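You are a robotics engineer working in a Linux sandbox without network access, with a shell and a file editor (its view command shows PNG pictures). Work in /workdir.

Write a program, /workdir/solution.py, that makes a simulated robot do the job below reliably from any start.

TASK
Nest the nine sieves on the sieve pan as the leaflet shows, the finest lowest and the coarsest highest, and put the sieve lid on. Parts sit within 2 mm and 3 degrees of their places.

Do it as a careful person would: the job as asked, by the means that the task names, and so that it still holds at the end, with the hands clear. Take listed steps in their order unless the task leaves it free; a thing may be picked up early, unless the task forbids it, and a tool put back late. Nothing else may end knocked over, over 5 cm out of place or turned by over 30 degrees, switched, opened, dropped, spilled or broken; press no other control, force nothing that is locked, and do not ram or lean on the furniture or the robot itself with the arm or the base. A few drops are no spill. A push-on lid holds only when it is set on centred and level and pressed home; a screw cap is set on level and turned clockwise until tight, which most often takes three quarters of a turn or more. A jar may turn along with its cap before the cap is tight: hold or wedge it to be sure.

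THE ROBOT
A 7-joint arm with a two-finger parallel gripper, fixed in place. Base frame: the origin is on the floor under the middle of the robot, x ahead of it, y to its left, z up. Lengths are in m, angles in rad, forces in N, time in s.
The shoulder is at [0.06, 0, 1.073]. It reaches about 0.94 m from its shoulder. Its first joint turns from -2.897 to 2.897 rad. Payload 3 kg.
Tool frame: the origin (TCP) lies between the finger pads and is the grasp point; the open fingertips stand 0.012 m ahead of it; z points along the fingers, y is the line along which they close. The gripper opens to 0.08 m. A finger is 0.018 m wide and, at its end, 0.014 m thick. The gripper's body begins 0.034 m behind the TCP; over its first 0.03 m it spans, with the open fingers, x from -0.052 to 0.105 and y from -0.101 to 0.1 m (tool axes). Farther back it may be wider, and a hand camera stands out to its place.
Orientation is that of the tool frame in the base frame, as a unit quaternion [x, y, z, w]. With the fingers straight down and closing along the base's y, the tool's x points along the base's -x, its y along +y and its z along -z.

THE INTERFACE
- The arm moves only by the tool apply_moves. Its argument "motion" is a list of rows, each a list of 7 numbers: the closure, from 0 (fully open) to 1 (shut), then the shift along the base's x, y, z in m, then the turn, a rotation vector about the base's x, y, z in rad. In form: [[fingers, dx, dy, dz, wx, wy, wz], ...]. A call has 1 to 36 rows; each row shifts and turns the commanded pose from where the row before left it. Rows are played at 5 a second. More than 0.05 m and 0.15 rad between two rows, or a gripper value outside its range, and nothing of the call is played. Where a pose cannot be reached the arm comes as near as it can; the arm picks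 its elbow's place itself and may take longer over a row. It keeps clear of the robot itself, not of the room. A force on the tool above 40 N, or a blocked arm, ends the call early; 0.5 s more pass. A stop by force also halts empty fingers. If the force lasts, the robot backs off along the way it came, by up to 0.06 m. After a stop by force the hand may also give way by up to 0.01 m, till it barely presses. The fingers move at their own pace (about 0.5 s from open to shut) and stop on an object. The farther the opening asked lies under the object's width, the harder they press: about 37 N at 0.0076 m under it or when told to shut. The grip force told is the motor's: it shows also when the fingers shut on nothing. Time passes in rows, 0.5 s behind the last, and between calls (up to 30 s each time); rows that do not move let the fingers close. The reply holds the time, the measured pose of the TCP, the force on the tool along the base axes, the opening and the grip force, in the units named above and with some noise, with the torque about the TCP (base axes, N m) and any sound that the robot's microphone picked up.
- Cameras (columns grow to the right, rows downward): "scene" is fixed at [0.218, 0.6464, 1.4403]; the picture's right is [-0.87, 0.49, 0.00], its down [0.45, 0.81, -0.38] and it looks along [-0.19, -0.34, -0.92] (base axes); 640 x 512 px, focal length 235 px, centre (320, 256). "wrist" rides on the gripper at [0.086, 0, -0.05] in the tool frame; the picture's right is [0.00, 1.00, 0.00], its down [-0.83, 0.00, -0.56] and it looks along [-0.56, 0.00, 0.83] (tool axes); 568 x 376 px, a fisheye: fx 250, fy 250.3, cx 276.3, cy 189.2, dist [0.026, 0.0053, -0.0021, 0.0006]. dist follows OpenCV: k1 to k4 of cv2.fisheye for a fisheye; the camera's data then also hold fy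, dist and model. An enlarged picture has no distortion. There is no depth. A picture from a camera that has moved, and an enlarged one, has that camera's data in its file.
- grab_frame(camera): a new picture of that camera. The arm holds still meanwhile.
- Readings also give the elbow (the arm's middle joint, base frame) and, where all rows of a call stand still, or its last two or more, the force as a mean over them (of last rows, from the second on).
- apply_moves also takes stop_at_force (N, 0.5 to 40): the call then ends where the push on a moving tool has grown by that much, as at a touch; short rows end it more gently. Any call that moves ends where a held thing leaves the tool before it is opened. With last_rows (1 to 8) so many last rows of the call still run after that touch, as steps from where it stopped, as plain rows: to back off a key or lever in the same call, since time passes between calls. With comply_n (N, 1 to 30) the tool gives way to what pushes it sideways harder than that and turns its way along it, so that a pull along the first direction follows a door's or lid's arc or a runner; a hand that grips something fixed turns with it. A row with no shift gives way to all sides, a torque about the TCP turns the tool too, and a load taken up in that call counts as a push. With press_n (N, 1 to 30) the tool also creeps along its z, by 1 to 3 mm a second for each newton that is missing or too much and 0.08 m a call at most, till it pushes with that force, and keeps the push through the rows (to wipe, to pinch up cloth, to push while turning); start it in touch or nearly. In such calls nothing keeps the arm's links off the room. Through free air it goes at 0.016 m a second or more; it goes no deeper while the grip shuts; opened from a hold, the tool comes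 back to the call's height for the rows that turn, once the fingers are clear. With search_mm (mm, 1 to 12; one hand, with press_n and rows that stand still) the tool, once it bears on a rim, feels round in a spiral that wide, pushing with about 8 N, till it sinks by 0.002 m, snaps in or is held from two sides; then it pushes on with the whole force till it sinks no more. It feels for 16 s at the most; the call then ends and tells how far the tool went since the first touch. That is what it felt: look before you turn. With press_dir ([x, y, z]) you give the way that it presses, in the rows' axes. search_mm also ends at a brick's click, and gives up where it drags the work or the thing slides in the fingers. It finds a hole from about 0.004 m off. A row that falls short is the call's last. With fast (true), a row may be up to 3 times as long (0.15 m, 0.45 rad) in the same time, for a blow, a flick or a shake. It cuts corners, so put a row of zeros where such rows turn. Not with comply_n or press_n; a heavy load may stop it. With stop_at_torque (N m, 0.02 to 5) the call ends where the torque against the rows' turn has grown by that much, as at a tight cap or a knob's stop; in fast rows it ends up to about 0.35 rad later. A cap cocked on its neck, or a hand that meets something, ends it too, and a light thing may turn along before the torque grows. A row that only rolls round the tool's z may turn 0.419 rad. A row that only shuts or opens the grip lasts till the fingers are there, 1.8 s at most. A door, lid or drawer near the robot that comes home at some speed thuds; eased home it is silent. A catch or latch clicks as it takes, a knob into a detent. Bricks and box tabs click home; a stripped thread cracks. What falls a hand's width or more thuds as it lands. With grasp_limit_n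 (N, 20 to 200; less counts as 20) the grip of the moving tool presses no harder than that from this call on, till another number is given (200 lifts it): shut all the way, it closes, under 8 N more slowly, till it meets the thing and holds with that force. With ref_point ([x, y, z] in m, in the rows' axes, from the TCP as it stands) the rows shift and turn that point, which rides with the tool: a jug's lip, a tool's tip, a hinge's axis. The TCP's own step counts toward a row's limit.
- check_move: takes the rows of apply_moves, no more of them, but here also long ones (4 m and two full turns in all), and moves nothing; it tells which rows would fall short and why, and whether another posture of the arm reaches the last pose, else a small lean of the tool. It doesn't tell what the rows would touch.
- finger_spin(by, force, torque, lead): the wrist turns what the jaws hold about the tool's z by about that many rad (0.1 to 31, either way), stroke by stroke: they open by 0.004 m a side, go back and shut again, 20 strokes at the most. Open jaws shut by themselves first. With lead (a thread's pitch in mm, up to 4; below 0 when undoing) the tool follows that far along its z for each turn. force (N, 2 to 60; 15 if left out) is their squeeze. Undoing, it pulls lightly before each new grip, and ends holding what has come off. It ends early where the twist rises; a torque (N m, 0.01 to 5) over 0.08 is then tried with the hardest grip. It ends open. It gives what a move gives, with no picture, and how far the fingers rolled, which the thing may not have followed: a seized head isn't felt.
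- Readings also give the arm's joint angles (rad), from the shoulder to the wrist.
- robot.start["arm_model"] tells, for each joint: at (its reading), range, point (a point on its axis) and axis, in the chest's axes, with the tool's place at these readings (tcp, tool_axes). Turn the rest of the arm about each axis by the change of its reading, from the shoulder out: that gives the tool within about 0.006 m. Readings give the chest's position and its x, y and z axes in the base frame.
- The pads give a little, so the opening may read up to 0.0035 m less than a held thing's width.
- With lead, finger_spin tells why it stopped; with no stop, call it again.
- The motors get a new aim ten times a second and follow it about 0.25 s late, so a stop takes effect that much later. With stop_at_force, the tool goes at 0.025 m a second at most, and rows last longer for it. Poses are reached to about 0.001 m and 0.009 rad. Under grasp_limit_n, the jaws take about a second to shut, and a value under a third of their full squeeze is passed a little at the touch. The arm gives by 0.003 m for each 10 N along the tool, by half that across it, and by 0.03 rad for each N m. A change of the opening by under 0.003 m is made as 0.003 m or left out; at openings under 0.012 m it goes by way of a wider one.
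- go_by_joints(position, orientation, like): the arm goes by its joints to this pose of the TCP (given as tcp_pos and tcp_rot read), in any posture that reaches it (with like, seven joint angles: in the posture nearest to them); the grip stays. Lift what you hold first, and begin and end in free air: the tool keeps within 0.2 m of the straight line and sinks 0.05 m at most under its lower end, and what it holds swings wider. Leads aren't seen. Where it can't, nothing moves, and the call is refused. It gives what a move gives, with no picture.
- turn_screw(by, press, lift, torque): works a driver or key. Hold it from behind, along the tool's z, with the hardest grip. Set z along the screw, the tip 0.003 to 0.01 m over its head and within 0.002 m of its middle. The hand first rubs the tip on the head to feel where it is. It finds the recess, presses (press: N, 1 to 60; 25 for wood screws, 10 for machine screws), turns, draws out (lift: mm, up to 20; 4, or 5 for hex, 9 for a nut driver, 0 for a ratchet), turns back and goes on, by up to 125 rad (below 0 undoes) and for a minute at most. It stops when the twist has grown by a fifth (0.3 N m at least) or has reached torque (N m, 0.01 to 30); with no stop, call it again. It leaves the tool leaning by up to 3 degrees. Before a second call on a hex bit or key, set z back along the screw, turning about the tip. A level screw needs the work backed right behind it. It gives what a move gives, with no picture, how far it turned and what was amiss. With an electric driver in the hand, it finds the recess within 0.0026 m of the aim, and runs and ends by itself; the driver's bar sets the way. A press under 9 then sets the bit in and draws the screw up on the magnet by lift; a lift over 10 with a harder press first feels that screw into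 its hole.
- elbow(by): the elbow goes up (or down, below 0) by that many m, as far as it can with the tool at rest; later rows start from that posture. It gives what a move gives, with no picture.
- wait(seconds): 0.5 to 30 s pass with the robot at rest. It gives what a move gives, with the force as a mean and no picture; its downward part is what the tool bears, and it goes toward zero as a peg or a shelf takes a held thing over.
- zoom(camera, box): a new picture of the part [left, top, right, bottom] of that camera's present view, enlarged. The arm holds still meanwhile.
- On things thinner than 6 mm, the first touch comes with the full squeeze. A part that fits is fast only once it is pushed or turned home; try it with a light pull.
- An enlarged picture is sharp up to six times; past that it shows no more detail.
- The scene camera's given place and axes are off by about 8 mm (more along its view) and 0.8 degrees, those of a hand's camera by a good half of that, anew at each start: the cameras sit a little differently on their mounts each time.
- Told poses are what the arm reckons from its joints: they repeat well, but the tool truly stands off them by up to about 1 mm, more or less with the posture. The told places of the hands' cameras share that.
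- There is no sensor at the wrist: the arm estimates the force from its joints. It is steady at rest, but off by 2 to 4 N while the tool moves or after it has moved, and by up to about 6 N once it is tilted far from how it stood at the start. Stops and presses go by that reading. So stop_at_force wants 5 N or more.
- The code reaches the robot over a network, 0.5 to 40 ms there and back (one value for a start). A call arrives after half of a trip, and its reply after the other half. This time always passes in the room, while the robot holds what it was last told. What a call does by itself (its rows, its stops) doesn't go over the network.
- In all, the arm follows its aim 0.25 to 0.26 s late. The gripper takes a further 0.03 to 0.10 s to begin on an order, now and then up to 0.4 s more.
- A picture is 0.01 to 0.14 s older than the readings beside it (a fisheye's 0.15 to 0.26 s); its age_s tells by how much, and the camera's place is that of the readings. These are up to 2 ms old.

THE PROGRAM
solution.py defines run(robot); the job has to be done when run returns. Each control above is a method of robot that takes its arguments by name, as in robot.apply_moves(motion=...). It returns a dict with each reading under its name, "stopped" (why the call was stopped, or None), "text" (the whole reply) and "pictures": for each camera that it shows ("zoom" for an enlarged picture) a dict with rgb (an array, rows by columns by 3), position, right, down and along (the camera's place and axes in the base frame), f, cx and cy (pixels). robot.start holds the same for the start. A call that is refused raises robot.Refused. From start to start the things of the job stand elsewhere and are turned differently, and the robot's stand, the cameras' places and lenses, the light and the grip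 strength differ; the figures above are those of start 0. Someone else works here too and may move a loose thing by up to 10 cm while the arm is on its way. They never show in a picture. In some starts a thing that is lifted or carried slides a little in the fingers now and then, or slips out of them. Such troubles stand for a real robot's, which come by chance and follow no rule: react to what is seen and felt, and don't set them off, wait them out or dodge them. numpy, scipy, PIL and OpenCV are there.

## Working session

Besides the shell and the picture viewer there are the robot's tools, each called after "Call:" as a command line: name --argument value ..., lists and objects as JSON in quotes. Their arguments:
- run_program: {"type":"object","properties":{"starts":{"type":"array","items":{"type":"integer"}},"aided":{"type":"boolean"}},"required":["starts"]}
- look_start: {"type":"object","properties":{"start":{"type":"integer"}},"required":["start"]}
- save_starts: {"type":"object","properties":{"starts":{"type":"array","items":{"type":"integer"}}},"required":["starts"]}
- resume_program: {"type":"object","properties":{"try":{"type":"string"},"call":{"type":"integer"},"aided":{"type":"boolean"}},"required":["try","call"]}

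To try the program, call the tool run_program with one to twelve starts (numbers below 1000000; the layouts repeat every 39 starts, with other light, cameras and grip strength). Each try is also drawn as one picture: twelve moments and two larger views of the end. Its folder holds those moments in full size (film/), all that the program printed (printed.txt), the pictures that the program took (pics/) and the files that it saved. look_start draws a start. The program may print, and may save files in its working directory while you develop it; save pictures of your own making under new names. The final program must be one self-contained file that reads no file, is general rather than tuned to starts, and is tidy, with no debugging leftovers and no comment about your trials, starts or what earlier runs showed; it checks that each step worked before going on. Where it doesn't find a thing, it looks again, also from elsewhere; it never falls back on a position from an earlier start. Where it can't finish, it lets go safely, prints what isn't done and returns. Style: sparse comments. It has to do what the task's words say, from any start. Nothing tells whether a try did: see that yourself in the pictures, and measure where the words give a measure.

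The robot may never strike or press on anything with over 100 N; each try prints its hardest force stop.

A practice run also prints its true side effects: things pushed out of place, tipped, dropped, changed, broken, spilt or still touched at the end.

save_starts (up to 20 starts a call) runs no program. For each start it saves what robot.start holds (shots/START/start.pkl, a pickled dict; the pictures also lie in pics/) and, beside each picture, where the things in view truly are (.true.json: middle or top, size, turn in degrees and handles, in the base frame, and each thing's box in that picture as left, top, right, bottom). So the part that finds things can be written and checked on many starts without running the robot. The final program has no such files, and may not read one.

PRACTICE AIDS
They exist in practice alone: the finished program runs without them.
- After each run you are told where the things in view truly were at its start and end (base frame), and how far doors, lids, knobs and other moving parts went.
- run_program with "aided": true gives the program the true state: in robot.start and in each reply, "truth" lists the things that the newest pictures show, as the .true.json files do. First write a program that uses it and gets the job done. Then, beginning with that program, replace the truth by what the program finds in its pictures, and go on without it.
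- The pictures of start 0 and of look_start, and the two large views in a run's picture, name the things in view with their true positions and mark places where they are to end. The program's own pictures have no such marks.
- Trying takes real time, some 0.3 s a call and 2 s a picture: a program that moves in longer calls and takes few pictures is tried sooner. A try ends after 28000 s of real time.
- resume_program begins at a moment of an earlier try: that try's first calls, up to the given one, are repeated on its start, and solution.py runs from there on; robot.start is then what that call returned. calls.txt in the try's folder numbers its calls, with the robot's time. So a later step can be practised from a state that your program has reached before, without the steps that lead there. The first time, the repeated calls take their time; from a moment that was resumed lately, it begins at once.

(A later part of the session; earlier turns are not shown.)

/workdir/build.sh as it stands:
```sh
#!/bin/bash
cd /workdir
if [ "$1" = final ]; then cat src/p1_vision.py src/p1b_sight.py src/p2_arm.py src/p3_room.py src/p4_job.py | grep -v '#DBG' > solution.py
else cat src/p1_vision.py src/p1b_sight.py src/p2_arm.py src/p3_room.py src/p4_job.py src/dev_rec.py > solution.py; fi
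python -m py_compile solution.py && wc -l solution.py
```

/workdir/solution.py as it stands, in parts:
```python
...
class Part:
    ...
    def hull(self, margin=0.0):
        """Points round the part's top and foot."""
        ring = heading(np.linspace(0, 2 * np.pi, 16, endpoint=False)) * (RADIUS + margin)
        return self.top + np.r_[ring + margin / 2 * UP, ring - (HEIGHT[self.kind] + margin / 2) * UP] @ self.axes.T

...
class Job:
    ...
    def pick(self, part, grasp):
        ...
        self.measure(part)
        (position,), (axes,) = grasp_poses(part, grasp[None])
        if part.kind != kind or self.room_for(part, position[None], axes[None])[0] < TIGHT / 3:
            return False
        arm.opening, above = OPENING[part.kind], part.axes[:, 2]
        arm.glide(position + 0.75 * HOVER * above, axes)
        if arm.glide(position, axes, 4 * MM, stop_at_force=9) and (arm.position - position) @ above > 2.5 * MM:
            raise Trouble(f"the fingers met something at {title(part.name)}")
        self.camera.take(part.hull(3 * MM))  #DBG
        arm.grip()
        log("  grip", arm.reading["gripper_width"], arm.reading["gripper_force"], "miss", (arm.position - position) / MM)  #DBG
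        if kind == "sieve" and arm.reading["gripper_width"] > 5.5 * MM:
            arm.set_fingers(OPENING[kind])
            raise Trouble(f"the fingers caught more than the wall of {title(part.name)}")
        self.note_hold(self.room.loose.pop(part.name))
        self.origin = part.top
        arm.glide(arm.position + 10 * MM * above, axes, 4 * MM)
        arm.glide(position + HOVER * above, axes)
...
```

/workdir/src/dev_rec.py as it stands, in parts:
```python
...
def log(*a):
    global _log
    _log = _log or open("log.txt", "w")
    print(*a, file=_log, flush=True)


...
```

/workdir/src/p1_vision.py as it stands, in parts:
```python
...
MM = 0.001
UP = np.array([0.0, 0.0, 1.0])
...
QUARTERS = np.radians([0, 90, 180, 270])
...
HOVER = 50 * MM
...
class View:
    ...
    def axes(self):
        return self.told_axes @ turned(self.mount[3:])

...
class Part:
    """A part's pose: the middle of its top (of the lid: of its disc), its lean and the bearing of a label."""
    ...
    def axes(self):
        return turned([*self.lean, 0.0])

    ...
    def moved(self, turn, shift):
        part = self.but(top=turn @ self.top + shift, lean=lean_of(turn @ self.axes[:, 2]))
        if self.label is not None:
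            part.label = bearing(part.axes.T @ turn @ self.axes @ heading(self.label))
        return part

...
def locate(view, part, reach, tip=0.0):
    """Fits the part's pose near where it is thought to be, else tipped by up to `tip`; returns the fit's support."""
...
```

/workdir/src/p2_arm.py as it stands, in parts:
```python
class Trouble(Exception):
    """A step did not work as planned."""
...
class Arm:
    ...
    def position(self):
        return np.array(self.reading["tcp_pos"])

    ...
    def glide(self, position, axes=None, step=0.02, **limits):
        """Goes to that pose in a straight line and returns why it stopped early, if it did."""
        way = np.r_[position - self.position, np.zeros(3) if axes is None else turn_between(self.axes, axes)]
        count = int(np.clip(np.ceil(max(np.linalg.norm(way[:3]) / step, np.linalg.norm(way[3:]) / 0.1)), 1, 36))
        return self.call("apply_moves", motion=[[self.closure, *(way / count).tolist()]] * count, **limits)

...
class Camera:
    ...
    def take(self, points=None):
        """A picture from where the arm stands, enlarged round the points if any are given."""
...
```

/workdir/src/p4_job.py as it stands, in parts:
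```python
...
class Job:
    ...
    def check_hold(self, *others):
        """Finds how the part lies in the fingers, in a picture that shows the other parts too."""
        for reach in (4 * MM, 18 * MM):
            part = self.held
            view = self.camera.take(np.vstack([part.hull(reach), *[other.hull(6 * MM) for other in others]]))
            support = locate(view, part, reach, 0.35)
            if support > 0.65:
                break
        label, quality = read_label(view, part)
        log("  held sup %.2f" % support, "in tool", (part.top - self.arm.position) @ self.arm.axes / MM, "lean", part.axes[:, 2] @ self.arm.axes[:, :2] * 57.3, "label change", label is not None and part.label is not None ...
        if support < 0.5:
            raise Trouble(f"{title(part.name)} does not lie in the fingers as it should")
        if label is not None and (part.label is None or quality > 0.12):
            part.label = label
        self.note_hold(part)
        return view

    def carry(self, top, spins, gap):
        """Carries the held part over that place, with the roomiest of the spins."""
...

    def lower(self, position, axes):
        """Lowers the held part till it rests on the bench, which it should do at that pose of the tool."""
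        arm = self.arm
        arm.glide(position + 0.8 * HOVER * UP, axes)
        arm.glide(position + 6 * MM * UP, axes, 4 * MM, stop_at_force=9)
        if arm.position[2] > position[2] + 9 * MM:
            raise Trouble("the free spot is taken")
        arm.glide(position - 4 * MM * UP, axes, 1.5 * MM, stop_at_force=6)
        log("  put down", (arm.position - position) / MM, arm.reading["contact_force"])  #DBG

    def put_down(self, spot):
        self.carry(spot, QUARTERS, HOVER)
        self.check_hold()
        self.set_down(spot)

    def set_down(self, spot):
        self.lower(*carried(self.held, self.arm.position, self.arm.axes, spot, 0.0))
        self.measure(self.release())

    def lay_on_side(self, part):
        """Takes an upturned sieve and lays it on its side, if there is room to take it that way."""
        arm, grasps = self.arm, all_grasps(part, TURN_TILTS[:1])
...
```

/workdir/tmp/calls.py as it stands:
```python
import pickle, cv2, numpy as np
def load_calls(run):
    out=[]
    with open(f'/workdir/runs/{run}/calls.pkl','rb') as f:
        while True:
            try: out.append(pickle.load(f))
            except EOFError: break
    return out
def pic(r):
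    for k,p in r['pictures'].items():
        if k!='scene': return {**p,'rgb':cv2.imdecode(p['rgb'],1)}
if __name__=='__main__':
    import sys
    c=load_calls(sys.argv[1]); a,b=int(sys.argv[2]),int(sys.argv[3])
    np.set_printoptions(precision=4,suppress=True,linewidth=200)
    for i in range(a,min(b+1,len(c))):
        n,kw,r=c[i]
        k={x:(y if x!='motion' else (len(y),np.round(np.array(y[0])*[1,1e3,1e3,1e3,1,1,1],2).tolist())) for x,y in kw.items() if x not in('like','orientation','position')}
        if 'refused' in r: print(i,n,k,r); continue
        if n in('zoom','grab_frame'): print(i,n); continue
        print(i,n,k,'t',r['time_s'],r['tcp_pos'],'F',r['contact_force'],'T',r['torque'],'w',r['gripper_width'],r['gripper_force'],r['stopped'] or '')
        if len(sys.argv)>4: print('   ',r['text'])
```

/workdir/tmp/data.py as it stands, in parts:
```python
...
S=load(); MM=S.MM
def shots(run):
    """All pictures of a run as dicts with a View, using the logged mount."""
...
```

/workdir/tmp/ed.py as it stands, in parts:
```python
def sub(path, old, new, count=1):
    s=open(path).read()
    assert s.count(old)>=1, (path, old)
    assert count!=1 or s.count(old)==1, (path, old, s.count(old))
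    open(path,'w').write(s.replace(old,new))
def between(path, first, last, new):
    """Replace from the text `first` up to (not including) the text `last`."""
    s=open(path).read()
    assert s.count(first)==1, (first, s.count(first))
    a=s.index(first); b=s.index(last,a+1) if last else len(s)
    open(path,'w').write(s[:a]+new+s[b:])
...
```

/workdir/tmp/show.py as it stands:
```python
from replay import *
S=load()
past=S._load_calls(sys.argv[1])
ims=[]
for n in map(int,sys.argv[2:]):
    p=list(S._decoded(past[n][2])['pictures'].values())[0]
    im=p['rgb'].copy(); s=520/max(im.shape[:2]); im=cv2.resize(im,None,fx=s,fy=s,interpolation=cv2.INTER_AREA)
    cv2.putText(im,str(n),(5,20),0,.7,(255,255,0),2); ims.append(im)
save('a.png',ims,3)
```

```bash
cd /workdir; python tmp/calls.py 028_start59 305 330 | cut -c1-220; grep -n "TROUBLE" runs/028_start59/log.txt | head -12; python tmp/show.py 028_start59 309 314 320 321; cat tmp/e2.py src/dev_exp_base.py
```

```text
305 apply_moves {'motion': (2, [1.0, 0.0, 0.0, 0.0, 0.0, 0.0, 0.0])} t 282.6 [0.712, -0.0045, 0.7994] F [0.5, 1.1, -1.3] T [-0.06, -0.08, -0.03] w 0.0034 33.4 
306 apply_moves {'motion': (3, [1.0, 1.52, 1.14, 2.74, 0.0, 0.0, 0.0])} t 283.8 [0.7164, -0.0015, 0.8076] F [-1.0, 2.3, -1.8] T [-0.28, -0.22, 0.02] w 0.0034 33.9 
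307 apply_moves {'motion': (3, [1.0, 6.15, 4.53, 10.99, 0.0, 0.0, 0.0])} t 284.9 [0.7341, 0.0124, 0.84] F [-1.1, 0.9, -2.9] T [-0.24, -0.09, 0.08] w 0.0034 33.9 
308 wait {'seconds': 0.5} t 285.9 [0.7341, 0.0122, 0.8401] F [-1.0, 1.0, -2.7] T [-0.24, -0.11, 0.07] w 0.0034 33.9 
309 zoom
310 go_by_joints {} t 287.3 [0.7348, 0.0124, 0.8763] F [-0.7, 1.7, -1.8] T [-0.08, -0.06, 0.04] w 0.0034 33.7 
311 go_by_joints {} t 289.9 [0.5343, -0.0155, 0.8774] F [1.3, 0.9, -2.7] T [-0.1, 0.09, 0.04] w 0.0034 34.1 
312 go_by_joints {} t 292.4 [0.5348, -0.0162, 0.817] F [-0.4, -0.1, -1.1] T [-0.03, 0.01, 0.25] w 0.0034 33.8 
313 wait {'seconds': 0.5} t 293.4 [0.5348, -0.0161, 0.8171] F [-0.4, -0.1, -1.1] T [-0.03, 0.0, 0.23] w 0.0034 33.9 
314 zoom
315 apply_moves {'motion': (1, [1.0, -0.18, 0.25, -10.16, -0.0, 0.0, -0.0])} t 294.3 [0.5344, -0.0157, 0.8064] F [-0.1, -0.3, -1.5] T [-0.05, -0.19, 0.24] w 0.0034 34.2 
316 apply_moves {'motion': (9, [1.0, 0.02, -0.02, -3.72, -0.0, 0.0, -0.0]), 'stop_at_force': 9} t 296.8 [0.535, -0.0157, 0.779] F [0.5, 0.7, -0.2] T [-0.15, 0.13, 0.1] w 0.0027 33.5 stopped in row 9: the force on the too
317 apply_moves {'motion': (3, [1.0, 0.0, 0.0, 16.67, 0.0, 0.0, 0.0])} t 298.0 [0.5337, -0.0154, 0.8287] F [0.1, 2.3, -0.7] T [-0.36, 0.02, -0.03] w 0.0027 34.1 
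318 go_by_joints {} t 301.6 [0.5745, 0.0243, 0.817] F [-0.8, 1.8, -2.0] T [-0.32, 0.06, 0.07] w 0.0027 34.2 
319 wait {'seconds': 0.5} t 302.6 [0.5748, 0.024, 0.8167] F [0.3, 1.6, -1.1] T [-0.31, 0.14, 0.04] w 0.0027 34.0 
320 zoom
321 zoom
322 apply_moves {'motion': (3, [1.0, 0.0, 0.0, 16.67, 0.0, 0.0, 0.0])} t 306.5 [0.5747, 0.024, 0.8672] F [-0.2, 1.0, -1.0] T [-0.15, -0.1, -0.09] w 0.0027 33.8 
323 go_by_joints {} t 308.5 [0.5747, 0.0239, 0.8169] F [-0.2, 0.2, -1.3] T [-0.08, 0.08, 0.11] w 0.0027 33.6 
324 wait {'seconds': 0.5} t 309.6 [0.5747, 0.0239, 0.8172] F [-0.2, 0.2, -1.3] T [-0.1, 0.07, 0.14] w 0.0027 34.1 
325 zoom
326 zoom
327 apply_moves {'motion': (3, [1.0, 0.0, 0.0, 16.67, 0.0, 0.0, 0.0])} t 313.6 [0.5738, 0.0238, 0.8666] F [0.4, 0.6, -1.7] T [-0.06, 0.14, -0.02] w 0.0027 33.5 
328 go_by_joints {} t 315.6 [0.5745, 0.0235, 0.817] F [0.9, 1.7, -0.4] T [-0.27, 0.18, -0.04] w 0.0027 33.8 
329 wait {'seconds': 0.5} t 316.7 [0.5745, 0.0235, 0.8169] F [0.6, 2.3, 0.2] T [-0.3, 0.19, -0.03] w 0.0027 33.7 
330 zoom
55:TROUBLE dropped on purpose call 205 at [0.7  0.06 0.85] 
77:TROUBLE the free spot is taken call 316 at [ 0.54 -0.02  0.78] 
80:TROUBLE the pink sieve does not lie in the fingers as it should call 321 at [0.57 0.02 0.82] 
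83:TROUBLE the pink sieve does not lie in the fingers as it should call 326 at [0.57 0.02 0.82] 
86:TROUBLE the pink sieve does not lie in the fingers as it should call 331 at [0.57 0.02 0.82] 
89:TROUBLE the pink sieve does not lie in the fingers as it should call 336 at [0.57 0.02 0.82] 
92:TROUBLE the pink sieve does not lie in the fingers as it should call 341 at [0.57 0.02 0.82] 


_nest, _push, _dropped = Job.nest, Job.push_over, set()


def _dropping_nest(self):
    """Practice only: leaves some parts lying badly on purpose, to exercise the recovery."""
    held, arm, room = self.held, self.arm, self.room
    name = held.name
    how = {"pink": "lean", "blue": "side", "green": "on", "orange": "stack", "lid": "stack"}.get(name)
    if not how or name in _dropped:
        return _nest(self)
    _dropped.add(name)
    dice = np.random.default_rng(int(abs(self.middle[0]) * 1e5) + ORDER.index(name))
    others = [p for p in room.loose.values() if p.kind == "sieve"]
    spots = [s for s, _ in self.free_spots(held)][:5]
    for _ in range(300):
        way = heading(dice.uniform(-np.pi, np.pi))
        axes = tool_axes(dice.uniform(-np.pi, np.pi), -1.35 if how == "side" else 0.0)
        if how == "side":
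            spot = spots[dice.integers(len(spots))] + 16 * MM * UP
        elif how == "stack":
            spot = room.stack[-1].top + dice.uniform(0.004, 0.014) * way + (HEIGHT[held.kind] / 2 + 8 * MM) * UP
        else:
            other = others[dice.integers(len(others))]
            spot = other.top + (dice.uniform(0.045, 0.065) if how == "lean" else dice.uniform(0.002, 0.025)) * way + 22 * MM * UP
            if how == "lean" and gap_to_columns(spot - 0.04 * UP, room.columns(but=other.name)) < 0.05:
                continue
        position = spot - axes @ arm.axes.T @ (held.middle - arm.position)
        if self.room_at(position[None], axes[None], 0.03, room.columns(), [])[0] > (0.002 if how == "side" else 0.015):
            break
    else:
        log("NO DROP", how)
        return _nest(self)
    self.go(position + 0.05 * UP, axes)
    arm.glide(position, axes, 0.005, stop_at_force=9)
    arm.set_fingers(OPENING[held.kind])
    arm.glide(position - 0.05 * axes[:, 2], axes)
    arm.call("wait", seconds=2)
    self.camera.take()
    log("DROPPED", name, how, spot, true_of(held), "call", arm.robot.count)
    raise Trouble("dropped on purpose")


Job.nest = _dropping_nest


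def dev_job(robot, run):
    """A job set up from the truth, for experiments that resume an earlier try."""
    import re
    global _robot
    past = _load_calls(run)
    rec = _robot = Recorder(robot)
    rec.start = _decoded(past[0][2])
    job = Job(rec)
    job.arm.reading = robot.start
    job.arm.settled = False
    line = re.findall(r'calibrated bench (\S+) mount \[(.*)\]', open(f'/workdir/runs/{run}/log.txt').read())[0]
    job.camera.mount[:] = np.array(line[1].split(), float) * MM
    job.room.bench, job.calibrated = float(line[0]) * MM, True
    truth = {}
    for _, _, r in past:
        if r.get("time_s", 0) > robot.start["time_s"] + 0.01:
            break
        truth.update({t["name"]: t for t in r.get("truth") or []})
    rec.truth = truth
    tops = []
    for name in ORDER:
        t = true_of(Part(name, [0, 0, 0]))
        part = Part(name, [*t["centre"][:2], t["foot_top_z"][0] + HEIGHT[kind_of(name)]]).but(label=None if name == "lid" else np.radians(t["yaw"] - 90))
        if name == "pan" or t["foot_top_z"][0] > 0.76:
            job.room.stack.append(part)
        else:
            job.room.loose[name] = part
    first = [t["centre"][:2] for _, _, r in past[:80] for t in r.get("truth") or [] if t["name"].endswith(" sieve")]
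    job.area, job.middle = Delaunay(first), np.r_[(np.min(first, 0) + np.max(first, 0)) / 2, 0.773]
    return job
```

View /workdir/tmp/a.png

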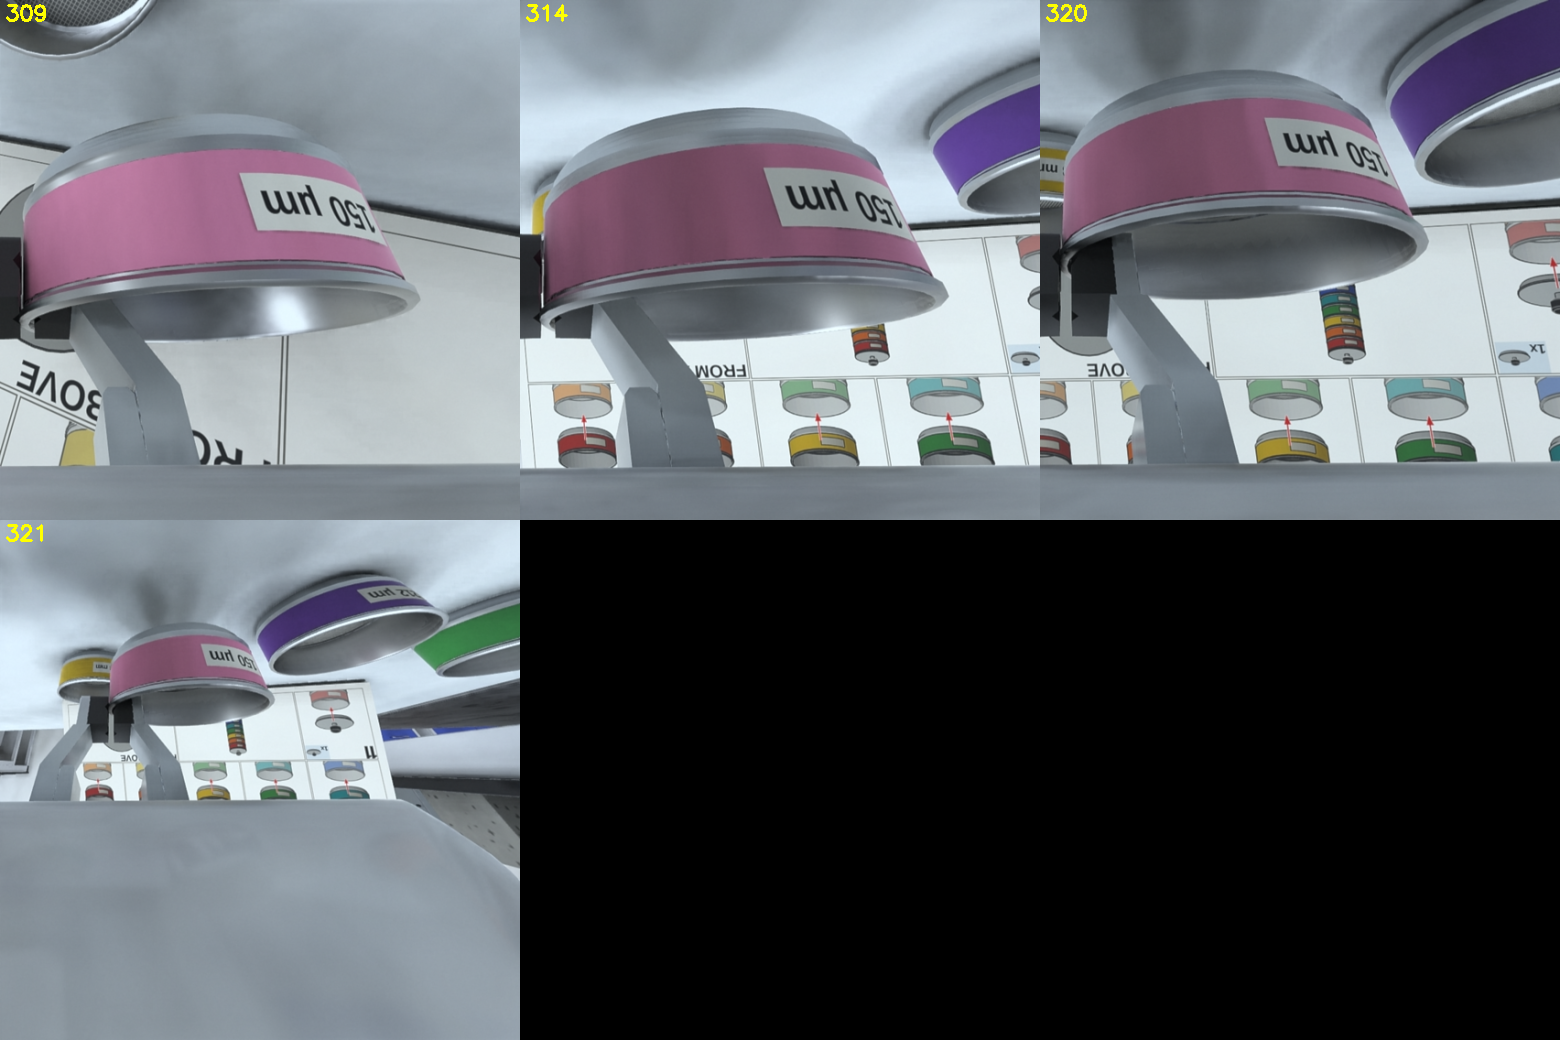

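```bash
cd /workdir; sed -n 55,84p runs/028_start59/log.txt | cut -c1-230
```

```text
TROUBLE dropped on purpose call 205 at [0.7  0.06 0.85] 
STEP pink t 212.4 call 205
STEP pink t 214.9 call 207
  find stack sup 0.96 [ 0.26 -0.54 -0.17]
  find stack sup 0.87 [-0.4   0.24 -1.09]
  find stack sup 0.95 [-0.37 -0.03 -0.19]
survey 22 bench 739.6 mount [ 2.34 -4.26 -6.62  0.53  1.49  5.43] missing ['pink'] labels 6
  band pink score 0.43 [706.04  27.57 778.31] [0.57 0.32 0.75]
  odd rim pink [713.64  31.87 788.27] sieve sup 0.87 [722.58  28.4  781.37] [-20.92  28.32] known True apart 62
  fallen pink sieve [714.93  22.75 767.89] [0.46 0.34 0.82] {'name': 'pink sieve', 'centre': [0.71, 0.027, 0.774], 'size': [0.081, 0.08, 0.033], 'yaw': 66.0, 'tilt': 35, 'foot_top_z': [0.73, 0.818]}
STEP pink t 244.1 call 289
  stack sup 0.95 [ 0.55 -0.12  0.14] | true 763-796 tilt 0 err [-0.3 -0.1]
  INSPECT sup 0.96 offset [ 0.28  0.15 -0.47] drift [0.28 0.15] lean [-0.09  0.02] turn 0.1 q 0.45 | true 763-796 tilt 0 err [-0.3  0. ] lab -0.0
STEP pink t 263.8 call 293
  measure pink sieve sup 0.95 moved [-4.81  3.97  6.01] lean [-20.85  27.55] label -208.4 q 0.40 | true 730-818 tilt 35 err [7.8 5.4] lab -4.4
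  plan pink options 0 gap -20 0.0 -1.0
  shift pink gap 16 [  0.  -57.3  36. ]
  to [0.54 0.02 0.77] ease 0.67
  measure pink sieve sup 0.91 moved [-0.44  0.08  0.33] lean [-20.81  27.74] label 151.5 q 0.30 | true 730-818 tilt 35 err [7.3 5.5] lab -4.5
  grip 0.0034 33.4 miss [-0.09  0.48 -0.07]
  held sup 0.91 in tool [-3.13 38.79 -4.96] lean [-19.77   0.1 ] label change -1.1 q 0.41 | true 771-859 tilt 35 err [7.5 5. ] lab -5.5
  held sup 0.90 in tool [-3.1  38.84 -4.84] lean [-19.87   0.14] label change 0.9 q 0.41 | true 790-823 tilt 0 err [-0.4 -0.1] lab 0.6
TROUBLE the free spot is taken call 316 at [ 0.54 -0.02  0.78] 
STEP pink t 296.8 call 316
  held sup 0.47 in tool [ 5.68 36.44 -7.62] lean [-10.77  -6.86] label change 4.1 q 0.36 | true 777-813 tilt 1 err [-10.8  -0.7] lab 5.5
TROUBLE the pink sieve does not lie in the fingers as it should call 321 at [0.57 0.02 0.82] 
STEP pink t 302.6 call 321
  held sup 0.46 in tool [  7.42  33.65 -10.55] lean [-8.44 -2.48] label change 0.2 q 0.33 | true 778-813 tilt 1 err [-14.   -3.1] lab 1.5
TROUBLE the pink sieve does not lie in the fingers as it should call 326 at [0.57 0.02 0.82] 
STEP pink t 309.6 call 326
```

```bash
cd /workdir; cat tmp/replay.py; cat tmp/data.py | head -40
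```

```text
import sys, os, importlib.util, numpy as np, cv2
sys.path.insert(0,'/workdir/tmp')
def load(path='/workdir/solution.py'):
    spec=importlib.util.spec_from_file_location('sol',path); S=importlib.util.module_from_spec(spec); spec.loader.exec_module(S); return S
def replay(S, run, upto=None, quiet=True):
    os.makedirs('/tmp/rp',exist_ok=True); os.chdir('/tmp/rp'); S._log=open('/tmp/rp/log.txt','w')
    past=S._load_calls(run)
    rec=S.Recorder(None, past[:None if upto is None else upto+1], record=False)
    S.dev_wrap(rec)
    job=S.Job(rec)
    try: job.do()
    except S.EndOfReplay as e: print('replay ended:',e)
    except S.Trouble as e: print('trouble',e)
    os.chdir('/workdir')
    return job,past
def overlay(S, view, parts, scale=1.0):
    im=np.clip(view.rgb,0,255).astype(np.uint8)
    im=cv2.resize(im,None,fx=scale,fy=scale,interpolation=cv2.INTER_CUBIC)
    for part,covers in parts:
        o=S.Outline(view,part,covers)
        if not len(o.rows): continue
        o.find_edges(0.8e-3); e=o.errors(part.top,part.lean)
        px=view.project(o.model(part.top,part.lean)[0])
        for p,ee,w in zip(px,e,o.weights):
            cv2.circle(im,tuple(np.round(((p+.5)*scale-.5)*8).astype(int)),12,(0,255,0) if abs(ee)<2.5 and w>0 else (255,0,0),-1,cv2.LINE_AA,3)
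    return im
def save(name, ims, cols=2):
    h=max(i.shape[0] for i in ims); w=max(i.shape[1] for i in ims)
    rows=-(-len(ims)//cols); out=np.zeros((rows*h,cols*w,3),np.uint8)
    for k,i in enumerate(ims): out[k//cols*h:k//cols*h+i.shape[0],k%cols*w:k%cols*w+i.shape[1]]=i
    cv2.imwrite('/workdir/tmp/'+name,out[...,::-1])
from replay import *
import re, copy, glob, pickle
from scipy.optimize import least_squares
S=load(); MM=S.MM
def shots(run):
    """All pictures of a run as dicts with a View, using the logged mount."""
    past=S._load_calls(run)
    m=re.findall(r'calibrated.*mount \[(.*)\]',open(f'/workdir/runs/{run}/log.txt').read())
    mount=np.array(m[0].split(),float)*MM if m else np.zeros(6)
    class R: start=S._decoded(past[0][2])
    arm=S.Arm(R); cam=S.Camera(arm); cam.mount=mount
    truth={}; out=[]
    for n,(name,kw,r) in enumerate(past):
        if 'tcp_pos' in r: arm.reading=r
        truth.update({t['name']:t for t in r.get('truth') or []})
        if n and name in('zoom','grab_frame') and 'pictures' in r:
            def make(r=r,pos=arm.position,axes=arm.axes,w=arm.reading['gripper_width']):
                v=S.View(list(S._decoded(r)['pictures'].values())[0],mount)
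                v.told_place=pos+v.told_axes@cam.turn.T@cam.offset; v.covers=S.hand_covers(pos,axes,w); return v
            p=list(r['pictures'].values())[0]
            out.append(dict(run=run,n=n,kind=name,view=make,pos=arm.position,axes=arm.axes,width=arm.reading['gripper_width'],truth=dict(truth),place=np.array(p['position']),along=np.array(p['along'])))
    return out
def aimed(g,name,dist=0.25,off=0.04):
    t=g['truth'].get(name)
    if not t or g['kind']!='zoom': return False
    d=np.array(t['centre'])-g['place']
    return np.linalg.norm(d)<dist and np.linalg.norm(np.cross(d,g['along']))<off
def V(d):
    w=d['view']; v=S.View(w['pic'],w['mount']); v.told_place=w['place']; v.covers=w['covers']; return v
```

```bash
cd /workdir/tmp; cat > t_slide.py <<'E'
from data import *
import time
G={g['n']:g for g in shots('028_start59')}
def model(g):
    # the pose before the slide, carried to this tool pose
    g0=G[314]; t=g0['truth']['pink sieve']
    p=S.Part('pink',g0['pos']+g0['axes']@np.array([-3.1,38.84,-4.84])*MM)
    turn=g['axes']@g0['axes'].T
    return p.moved(turn,g['pos']-turn@g0['pos'])
for n in (320,321,325,326):
    g=G[n]; v=g['view']()
    for slide in (0,5,10,15):
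        p=model(g); p.top=p.top-slide*MM*p.axes[:,2]
        t0=time.time()
        s=S.locate(v,p,4*MM,0.35)
        print(n,slide,'sup %.2f'%s,(p.top-g['pos'])@g['axes']/MM,np.degrees(p.lean),p.top/MM,g['truth']['pink sieve']['centre'],'%.1fs'%(time.time()-t0))
E
python t_slide.py
```

```text
320 0 sup 0.38 [ 21.54  13.94 -22.16] [-4.14  7.19] [549.74  42.52 830.05] [0.584, 0.062, 0.795] 1.4s
320 5 sup 0.96 [-0.31 38.63  5.95] [1.25 0.02] [583.76  61.65 811.24] [0.584, 0.062, 0.795] 0.5s
320 10 sup 0.96 [-0.32 38.63  5.95] [1.25 0.02] [583.76  61.65 811.24] [0.584, 0.062, 0.795] 0.1s
320 15 sup 0.95 [-0.32 38.64  5.96] [1.24 0.02] [583.77  61.66 811.23] [0.584, 0.062, 0.795] 0.1s
321 0 sup 0.46 [  7.48  35.79 -10.9 ] [  6.27 -12.33] [570.32  61.11 824.35] [0.584, 0.062, 0.795] 1.4s
321 5 sup 0.77 [ 0.   38.48  4.77] [ 1.5  -1.23] [583.04  61.62 812.24] [0.584, 0.062, 0.795] 0.5s
321 10 sup 0.97 [-0.4  38.76  6.09] [1.25 0.05] [583.91  61.75 811.13] [0.584, 0.062, 0.795] 0.1s
321 15 sup 0.95 [-0.42 38.76  6.13] [1.23 0.06] [583.94  61.75 811.11] [0.584, 0.062, 0.795] 0.1s
325 0 sup 0.37 [ 20.91  14.33 -20.61] [-2.24  6.52] [550.78  42.6  829.27] [0.584, 0.062, 0.796] 1.4s
325 5 sup 0.51 [ 2.55 35.86 -1.62] [ 1.04 -6.72] [578.    59.73 818.01] [0.584, 0.062, 0.796] 1.4s
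325 10 sup 0.97 [-0.26 38.67  6.04] [ 1.35 -0.26] [583.73  61.6  811.82] [0.584, 0.062, 0.796] 0.1s
325 15 sup 0.96 [-0.26 38.67  6.05] [ 1.34 -0.26] [583.73  61.6  811.82] [0.584, 0.062, 0.796] 0.1s
326 0 sup 0.40 [ 16.75  19.   -15.  ] [-0.89  5.57] [557.37  46.2  825.5 ] [0.584, 0.062, 0.796] 1.3s
326 5 sup 0.77 [ 0.01 38.56  5.15] [ 1.5  -1.14] [583.15  61.59 812.57] [0.584, 0.062, 0.796] 0.9s
326 10 sup 0.98 [-0.28 38.77  6.09] [ 1.32 -0.24] [583.78  61.69 811.79] [0.584, 0.062, 0.796] 0.1s
326 15 sup 0.96 [-0.3  38.78  6.11] [ 1.3  -0.23] [583.81  61.7  811.77] [0.584, 0.062, 0.796] 0.1s
```

```bash
cd /workdir/tmp; cat > ed1.py <<'E'
from ed import *
sub(p4,'''        for reach in (4 * MM, 18 * MM):
            part = self.held
            view = self.camera.take(''','''        for slide, reach in ((0.0, 4 * MM), (10 * MM, 4 * MM), (0.0, 18 * MM)):
            part = self.held
            part.top = part.top + slide * self.arm.axes[:, 2]
            view = self.camera.take(''')
between(p4,'    def lower(self, position, axes):','    def set_down(self, spot):','''    def lower(self, position, axes):
        """Lowers the held part till it rests on the bench: at that pose of the tool, or sooner if it has slid."""
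        arm = self.arm
        arm.glide(position + 0.8 * HOVER * UP, axes)
        if not arm.glide(position + 6 * MM * UP, axes, 4 * MM, stop_at_force=9):
            arm.glide(position - 4 * MM * UP, axes, 1.5 * MM, stop_at_force=6)
        log("  put down", (arm.position - position) / MM, arm.reading["contact_force"])  #DBG
        if arm.position[2] > position[2] + 16 * MM:
            raise Trouble("the free spot is taken")

    def put_down(self, spot):
        self.carry(spot, QUARTERS, HOVER)
        try:
            self.check_hold()
        except Trouble:
            # After a setback the hand is emptied by feel if the hold cannot be seen.
            if not (self.interrupted and self.arm.gripping):
                raise
        self.set_down(spot)

''')
E
cat ed.py; python ed1.py; cd ..; sed -n '/def lower/,/def lay_on_side/p' src/p4_job.py
```

```text
def sub(path, old, new, count=1):
    s=open(path).read()
    assert s.count(old)>=1, (path, old)
    assert count!=1 or s.count(old)==1, (path, old, s.count(old))
    open(path,'w').write(s.replace(old,new))
def between(path, first, last, new):
    """Replace from the text `first` up to (not including) the text `last`."""
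    s=open(path).read()
    assert s.count(first)==1, (first, s.count(first))
    a=s.index(first); b=s.index(last,a+1) if last else len(s)
    open(path,'w').write(s[:a]+new+s[b:])
p1,p1b,p2,p3,p4=[f'/workdir/src/{n}.py' for n in ('p1_vision','p1b_sight','p2_arm','p3_room','p4_job')]
    def lower(self, position, axes):
        """Lowers the held part till it rests on the bench: at that pose of the tool, or sooner if it has slid."""
        arm = self.arm
        arm.glide(position + 0.8 * HOVER * UP, axes)
        if not arm.glide(position + 6 * MM * UP, axes, 4 * MM, stop_at_force=9):
            arm.glide(position - 4 * MM * UP, axes, 1.5 * MM, stop_at_force=6)
        log("  put down", (arm.position - position) / MM, arm.reading["contact_force"])  #DBG
        if arm.position[2] > position[2] + 16 * MM:
            raise Trouble("the free spot is taken")

    def put_down(self, spot):
        self.carry(spot, QUARTERS, HOVER)
        try:
            self.check_hold()
        except Trouble:
            # After a setback the hand is emptied by feel if the hold cannot be seen.
            if not (self.interrupted and self.arm.gripping):
                raise
        self.set_down(spot)

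    def set_down(self, spot):
        self.lower(*carried(self.held, self.arm.position, self.arm.axes, spot, 0.0))
        self.measure(self.release())

    def lay_on_side(self, part):
```

```bash
cd /workdir/tmp; cat > ed1.py <<'E'
from ed import *
sub(p4,'''        self.camera.take(part.hull(3 * MM))  #DBG
''','')
E
python ed1.py; cd ..; ./build.sh; grep -c DBG solution.py; grep -n "dropping" solution.py | head -2; cat tmp/sum.sh; df -h /workdir | tail -1
```

```text
1832 solution.py
29
#!/bin/bash
for d in /workdir/runs/$1*; do echo "== $(basename $d) $(head -c 80 $d/printed.txt | tr '\n' ' ')"; grep -E "^(calibrated|TROUBLE|VERDICT)|  shift" $d/log.txt | cut -c1-250; done
/dev/vda        252G   19G   63G  23% /
```

Call:
run_program --starts '[100,101,102,103,104,105,106,107]'

```text
start 100: the program ran to its end; ended at 535 s after 468 calls; force stops 0; side effects: none; picture: runs/029_start100/film.png
truly, at the start (base frame, m): sieve pan middle [0.727, 0.165, 0.755], turned -122.0 degrees; black sieve middle [0.753, -0.225, 0.756], turned 178.0 degrees; pink sieve middle [0.594, 0.274, 0.756], turned 60.0 degrees; purple sieve middle [0.84, 0.017, 0.756], turned -126.0 degrees; blue sieve middle [0.85, 0.386, 0.756], turned 81.0 degrees; teal sieve middle [0.584, 0.062, 0.756], turned -169.0 degrees; green sieve middle [0.729, 0.29, 0.756], turned -80.0 degrees; yellow sieve middle [0.708, 0.018, 0.756], turned -103.0 degrees; orange sieve middle [0.67, 0.452, 0.756], turned -13.0 degrees; red sieve middle [0.847, 0.18, 0.756], turned 4.0 degrees; sieve lid middle [0.608, -0.115, 0.754], turned 31.0 degrees
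truly, at the end (base frame, m): sieve pan middle [0.727, 0.165, 0.755], turned -122.0 degrees; black sieve middle [0.727, 0.166, 0.779], turned -122.0 degrees; pink sieve middle [0.727, 0.166, 0.805], turned 58.0 degrees; purple sieve middle [0.727, 0.166, 0.831], turned -122.0 degrees; blue sieve middle [0.727, 0.166, 0.857], turned 58.0 degrees; teal sieve middle [0.727, 0.165, 0.883], turned -122.0 degrees; green sieve middle [0.727, 0.166, 0.909], turned -122.0 degrees; yellow sieve middle [0.727, 0.166, 0.935], turned -122.0 degrees; orange sieve middle [0.727, 0.166, 0.961], turned -122.0 degrees; red sieve middle [0.727, 0.166, 0.987], turned 58.0 degrees; sieve lid middle [0.727, 0.166, 1.011], turned 64.0 degrees; sieve leaflet middle [1.066, 0.15, 0.873], turned -103.0 degrees

start 101: the program ran to its end; ended at 534 s after 528 calls; force stops 0; side effects: none; picture: runs/029_start101/film.png
truly, at the start (base frame, m): sieve pan middle [0.272, 0.511, 0.755], turned 38.0 degrees; black sieve middle [0.541, 0.331, 0.756], turned -172.0 degrees; pink sieve middle [0.085, 0.495, 0.756], turned -42.0 degrees; purple sieve middle [0.381, 0.567, 0.756], turned 126.0 degrees; blue sieve middle [0.123, 0.737, 0.756], turned 150.0 degrees; teal sieve middle [0.307, 0.267, 0.756], turned -33.0 degrees; green sieve middle [0.229, 0.628, 0.756], turned -43.0 degrees; yellow sieve middle [0.359, 0.385, 0.756], turned -124.0 degrees; orange sieve middle [0.011, 0.63, 0.756], turned 15.0 degrees; red sieve middle [0.187, 0.421, 0.756], turned 75.0 degrees; sieve lid middle [0.41, 0.129, 0.754], turned 64.0 degrees
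truly, at the end (base frame, m): sieve pan middle [0.286, 0.449, 0.755], turned 38.0 degrees; black sieve middle [0.287, 0.449, 0.779], turned -142.0 degrees; pink sieve middle [0.287, 0.449, 0.805], turned -142.0 degrees; purple sieve middle [0.287, 0.449, 0.831], turned -142.0 degrees; blue sieve middle [0.287, 0.448, 0.857], turned -143.0 degrees; teal sieve middle [0.286, 0.448, 0.883], turned -142.0 degrees; green sieve middle [0.286, 0.449, 0.909], turned -143.0 degrees; yellow sieve middle [0.286, 0.449, 0.935], turned 37.0 degrees; orange sieve middle [0.286, 0.448, 0.961], turned 37.0 degrees; red sieve middle [0.286, 0.449, 0.987], turned 38.0 degrees; sieve lid middle [0.286, 0.449, 1.011], turned 94.0 degrees; sieve leaflet middle [0.513, 0.719, 0.873], turned -55.0 degrees

start 102: the program ran to its end; ended at 579 s after 605 calls; force stops 0; side effects: none; picture: runs/029_start102/film.png
truly, at the start (base frame, m): sieve pan middle [0.594, 0.369, 0.755], turned -153.0 degrees; black sieve middle [0.721, 0.233, 0.756], turned 118.0 degrees; pink sieve middle [0.25, 0.513, 0.756], turned 63.0 degrees; purple sieve middle [0.65, 0.476, 0.756], turned -134.0 degrees; blue sieve middle [0.158, 0.598, 0.756], turned -151.0 degrees; teal sieve middle [0.528, 0.274, 0.756], turned 56.0 degrees; green sieve middle [0.577, 0.604, 0.756], turned 64.0 degrees; yellow sieve middle [0.783, 0.373, 0.756], turned -5.0 degrees; orange sieve middle [0.497, 0.685, 0.756], turned -138.0 degrees; red sieve middle [0.424, 0.583, 0.756], turned -43.0 degrees; sieve lid middle [0.408, 0.363, 0.754], turned -179.0 degrees
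truly, at the end (base frame, m): sieve pan middle [0.595, 0.37, 0.755], turned -153.0 degrees; black sieve middle [0.595, 0.37, 0.779], turned 27.0 degrees; pink sieve middle [0.595, 0.37, 0.805], turned 27.0 degrees; purple sieve middle [0.595, 0.37, 0.831], turned -153.0 degrees; blue sieve middle [0.595, 0.37, 0.857], turned -153.0 degrees; teal sieve middle [0.595, 0.37, 0.883], turned 27.0 degrees; green sieve middle [0.595, 0.37, 0.909], turned 27.0 degrees; yellow sieve middle [0.596, 0.37, 0.935], turned 27.0 degrees; orange sieve middle [0.595, 0.37, 0.961], turned -153.0 degrees; red sieve middle [0.595, 0.37, 0.987], turned -153.0 degrees; sieve lid middle [0.595, 0.369, 1.011], turned -175.0 degrees; sieve leaflet middle [0.781, 0.646, 0.873], turned -43.0 degrees

start 103: the program ran to its end; ended at 433 s after 405 calls; force stops 0; side effects: none; picture: runs/029_start103/film.png
truly, at the start (base frame, m): sieve pan middle [0.306, 0.355, 0.755], turned -7.0 degrees; black sieve middle [0.682, 0.329, 0.756], turned 158.0 degrees; pink sieve middle [0.383, 0.478, 0.756], turned 180.0 degrees; purple sieve middle [0.608, 0.425, 0.756], turned -136.0 degrees; blue sieve middle [0.291, 0.688, 0.756], turned -170.0 degrees; teal sieve middle [0.466, 0.251, 0.756], turned -167.0 degrees; green sieve middle [0.428, 0.621, 0.756], turned -34.0 degrees; yellow sieve middle [0.523, 0.52, 0.756], turned 175.0 degrees; orange sieve middle [0.174, 0.601, 0.756], turned -172.0 degrees; red sieve middle [0.22, 0.444, 0.756], turned -33.0 degrees; sieve lid middle [0.667, 0.17, 0.754], turned -36.0 degrees
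truly, at the end (base frame, m): sieve pan middle [0.306, 0.355, 0.755], turned -7.0 degrees; black sieve middle [0.306, 0.355, 0.779], turned 173.0 degrees; pink sieve middle [0.306, 0.355, 0.805], turned 173.0 degrees; purple sieve middle [0.306, 0.355, 0.831], turned 173.0 degrees; blue sieve middle [0.306, 0.355, 0.857], turned 173.0 degrees; teal sieve middle [0.306, 0.355, 0.883], turned 173.0 degrees; green sieve middle [0.305, 0.354, 0.909], turned -7.0 degrees; yellow sieve middle [0.305, 0.354, 0.935], turned 173.0 degrees; orange sieve middle [0.306, 0.354, 0.961], turned 173.0 degrees; red sieve middle [0.306, 0.355, 0.987], turned -7.0 degrees; sieve lid middle [0.305, 0.355, 1.011], turned -6.0 degrees

start 104: the program ran to its end; ended at 401 s after 381 calls; force stops 0; side effects: none; picture: runs/029_start104/film.png
truly, at the start (base frame, m): sieve pan middle [0.451, 0.471, 0.755], turned -24.0 degrees; black sieve middle [0.588, 0.229, 0.756], turned 119.0 degrees; pink sieve middle [0.265, 0.721, 0.756], turned 162.0 degrees; purple sieve middle [0.649, 0.373, 0.756], turned 153.0 degrees; blue sieve middle [0.264, 0.366, 0.756], turned -75.0 degrees; teal sieve middle [0.386, 0.246, 0.756], turned 27.0 degrees; green sieve middle [0.39, 0.612, 0.756], turned -15.0 degrees; yellow sieve middle [0.486, 0.348, 0.756], turned -40.0 degrees; orange sieve middle [0.152, 0.596, 0.756], turned 118.0 degrees; red sieve middle [0.281, 0.528, 0.756], turned -39.0 degrees; sieve lid middle [0.473, 0.152, 0.754], turned -163.0 degrees
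truly, at the end (base frame, m): sieve pan middle [0.452, 0.471, 0.755], turned -24.0 degrees; black sieve middle [0.452, 0.471, 0.779], turned 155.0 degrees; pink sieve middle [0.452, 0.47, 0.805], turned 155.0 degrees; purple sieve middle [0.452, 0.47, 0.831], turned 156.0 degrees; blue sieve middle [0.451, 0.47, 0.857], turned -24.0 degrees; teal sieve middle [0.452, 0.47, 0.883], turned -24.0 degrees; green sieve middle [0.452, 0.47, 0.909], turned -25.0 degrees; yellow sieve middle [0.452, 0.47, 0.935], turned -25.0 degrees; orange sieve middle [0.452, 0.47, 0.961], turned 156.0 degrees; red sieve middle [0.452, 0.47, 0.987], turned -25.0 degrees; sieve lid middle [0.452, 0.47, 1.011], turned -133.0 degrees; sieve leaflet middle [0.66, 0.615, 0.873], turned -43.0 degrees
truly, parts that move: height gauge probe slides from 0 (shut) to 75 (open) mm: 0 at the start, 0 to 0 on the way, 0 at the end

start 105: the program ran to its end; ended at 563 s after 583 calls; force stops 0; side effects: none; picture: runs/029_start105/film.png
truly, at the start (base frame, m): sieve pan middle [0.493, 0.426, 0.755], turned 112.0 degrees; black sieve middle [0.633, 0.175, 0.756], turned 119.0 degrees; pink sieve middle [0.241, 0.385, 0.756], turned 101.0 degrees; purple sieve middle [0.68, 0.318, 0.756], turned 16.0 degrees; blue sieve middle [0.246, 0.628, 0.756], turned 44.0 degrees; teal sieve middle [0.529, 0.259, 0.756], turned 152.0 degrees; green sieve middle [0.418, 0.588, 0.756], turned -140.0 degrees; yellow sieve middle [0.404, 0.328, 0.756], turned -109.0 degrees; orange sieve middle [0.158, 0.529, 0.756], turned 33.0 degrees; red sieve middle [0.297, 0.494, 0.756], turned -40.0 degrees; sieve lid middle [0.438, 0.172, 0.754], turned -87.0 degrees
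truly, at the end (base frame, m): sieve pan middle [0.551, 0.388, 0.755], turned 111.0 degrees; black sieve middle [0.551, 0.388, 0.779], turned 111.0 degrees; pink sieve middle [0.551, 0.389, 0.805], turned -69.0 degrees; purple sieve middle [0.551, 0.388, 0.831], turned 111.0 degrees; blue sieve middle [0.551, 0.388, 0.857], turned -69.0 degrees; teal sieve middle [0.551, 0.388, 0.883], turned 111.0 degrees; green sieve middle [0.551, 0.389, 0.909], turned 111.0 degrees; yellow sieve middle [0.551, 0.388, 0.935], turned -69.0 degrees; orange sieve middle [0.551, 0.388, 0.961], turned -69.0 degrees; red sieve middle [0.55, 0.388, 0.987], turned -69.0 degrees; sieve lid middle [0.55, 0.388, 1.011], turned -88.0 degrees; sieve leaflet middle [0.687, 0.609, 0.873], turned -44.0 degrees

start 106: the program ran to its end; ended at 504 s after 497 calls; force stops 0; side effects: none; picture: runs/029_start106/film.png
truly, at the start (base frame, m): sieve pan middle [0.639, 0.1, 0.755], turned 123.0 degrees; black sieve middle [0.61, -0.194, 0.756], turned -38.0 degrees; pink sieve middle [0.409, 0.16, 0.756], turned 80.0 degrees; purple sieve middle [0.628, -0.044, 0.756], turned 91.0 degrees; blue sieve middle [0.563, 0.365, 0.756], turned 78.0 degrees; teal sieve middle [0.396, -0.015, 0.756], turned 18.0 degrees; green sieve middle [0.629, 0.231, 0.756], turned -76.0 degrees; yellow sieve middle [0.512, 0.002, 0.756], turned -97.0 degrees; orange sieve middle [0.423, 0.299, 0.756], turned 62.0 degrees; red sieve middle [0.518, 0.161, 0.756], turned -89.0 degrees; sieve lid middle [0.437, -0.26, 0.754], turned 40.0 degrees; sieve leaflet middle [0.868, 0.018, 0.873], turned -76.0 degrees
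truly, at the end (base frame, m): sieve pan middle [0.61, 0.092, 0.755], turned 123.0 degrees; black sieve middle [0.611, 0.092, 0.779], turned 123.0 degrees; pink sieve middle [0.61, 0.092, 0.805], turned 123.0 degrees; purple sieve middle [0.61, 0.092, 0.831], turned 123.0 degrees; blue sieve middle [0.611, 0.092, 0.857], turned 123.0 degrees; teal sieve middle [0.611, 0.092, 0.883], turned 123.0 degrees; green sieve middle [0.611, 0.092, 0.909], turned -57.0 degrees; yellow sieve middle [0.61, 0.092, 0.935], turned -57.0 degrees; orange sieve middle [0.61, 0.092, 0.961], turned 123.0 degrees; red sieve middle [0.61, 0.092, 0.987], turned -57.0 degrees; sieve lid middle [0.61, 0.092, 1.011], turned 69.0 degrees; sieve leaflet middle [0.868, 0.018, 0.873], turned -76.0 degrees

start 107: the program ran to its end; ended at 477 s after 437 calls; force stops 0; side effects: none; picture: runs/029_start107/film.png
truly, at the start (base frame, m): sieve pan middle [0.36, 0.479, 0.755], turned 153.0 degrees; black sieve middle [0.531, 0.306, 0.756], turned 121.0 degrees; pink sieve middle [0.164, 0.538, 0.756], turned -61.0 degrees; purple sieve middle [0.548, 0.477, 0.756], turned -135.0 degrees; blue sieve middle [0.208, 0.762, 0.756], turned -76.0 degrees; teal sieve middle [0.277, 0.335, 0.756], turned -51.0 degrees; green sieve middle [0.375, 0.701, 0.756], turned 126.0 degrees; yellow sieve middle [0.44, 0.397, 0.756], turned -58.0 degrees; orange sieve middle [0.041, 0.627, 0.756], turned -128.0 degrees; red sieve middle [0.291, 0.586, 0.756], turned -23.0 degrees; sieve lid middle [0.393, 0.28, 0.754], turned 57.0 degrees
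truly, at the end (base frame, m): sieve pan middle [0.36, 0.48, 0.755], turned 153.0 degrees; black sieve middle [0.359, 0.48, 0.779], turned 153.0 degrees; pink sieve middle [0.359, 0.48, 0.805], turned -27.0 degrees; purple sieve middle [0.36, 0.48, 0.831], turned 153.0 degrees; blue sieve middle [0.359, 0.48, 0.857], turned 153.0 degrees; teal sieve middle [0.359, 0.48, 0.883], turned -27.0 degrees; green sieve middle [0.359, 0.48, 0.909], turned 153.0 degrees; yellow sieve middle [0.36, 0.48, 0.935], turned -27.0 degrees; orange sieve middle [0.359, 0.479, 0.961], turned 153.0 degrees; red sieve middle [0.359, 0.48, 0.987], turned -27.0 degrees; sieve lid middle [0.359, 0.48, 1.011], turned 86.0 degrees
```

```bash
cd /workdir; tmp/sum.sh 029 | cut -c1-160; ls runs/029_start101
```

```text
== 029_start100 
calibrated bench 739.9 mount [ 3.36  3.22 -2.51 -0.92 13.45  5.02]
  shift blue gap 11 [190.   57.3 -32. ]
  shift red gap 25 [40.  57.3  0. ]
  shift blue gap 11 [180.   57.3 -32. ]
== 029_start101 
TROUBLE the pan is not where it was call 82 at [0.27 0.51 0.81] 
calibrated bench 738.4 mount [ 0.92 -0.25 -5.82 -4.64  6.7   7.39]
  shift yellow gap 25 [  0.  -57.3   0. ]
  shift red gap 25 [  0.  -57.3   0. ]
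== 029_start102 
TROUBLE the teal sieve is not where it was call 94 at [0.49 0.34 0.84] 
calibrated bench 740.2 mount [-0.98 -1.72  3.36  3.22  6.28  0.16]
  shift yellow gap 25 [60.  57.3  0. ]
TROUBLE the fingers have lost the part call 487 at [0.41 0.36 0.82] 
== 029_start103 
calibrated bench 739.5 mount [-0.93 -2.51 10.58  0.85  5.53  2.4 ]
  shift red gap 25 [  0.  -57.3   0. ]
== 029_start104 
calibrated bench 739.9 mount [-1.89 -2.14 -6.42  3.2   4.82  1.12]
== 029_start105 
TROUBLE the pan is not where it was call 82 at [0.49 0.43 0.81] 
calibrated bench 740.0 mount [ 3.67 -1.28 -5.36  0.   -2.75 -6.28]
TROUBLE the fingers have lost the part call 235 at [0.44 0.45 0.84] 
== 029_start106 
TROUBLE the pan is not where it was call 82 at [0.64 0.1  0.81] 
calibrated bench 739.9 mount [-6.13  6.38  3.96 -7.65  7.38  4.72]
  shift red gap 25 [  0.  -57.3   0. ]
== 029_start107 
calibrated bench 739.6 mount [ 0.69 -1.86 -8.26 -0.19  3.28  4.39]
  shift yellow gap 25 [  0.  -57.3   0. ]
  shift red gap 25 [  0.  -57.3   0. ]
calls.pkl
calls.txt
film
film.png
log.txt
pics
printed.txt
solution.py
```

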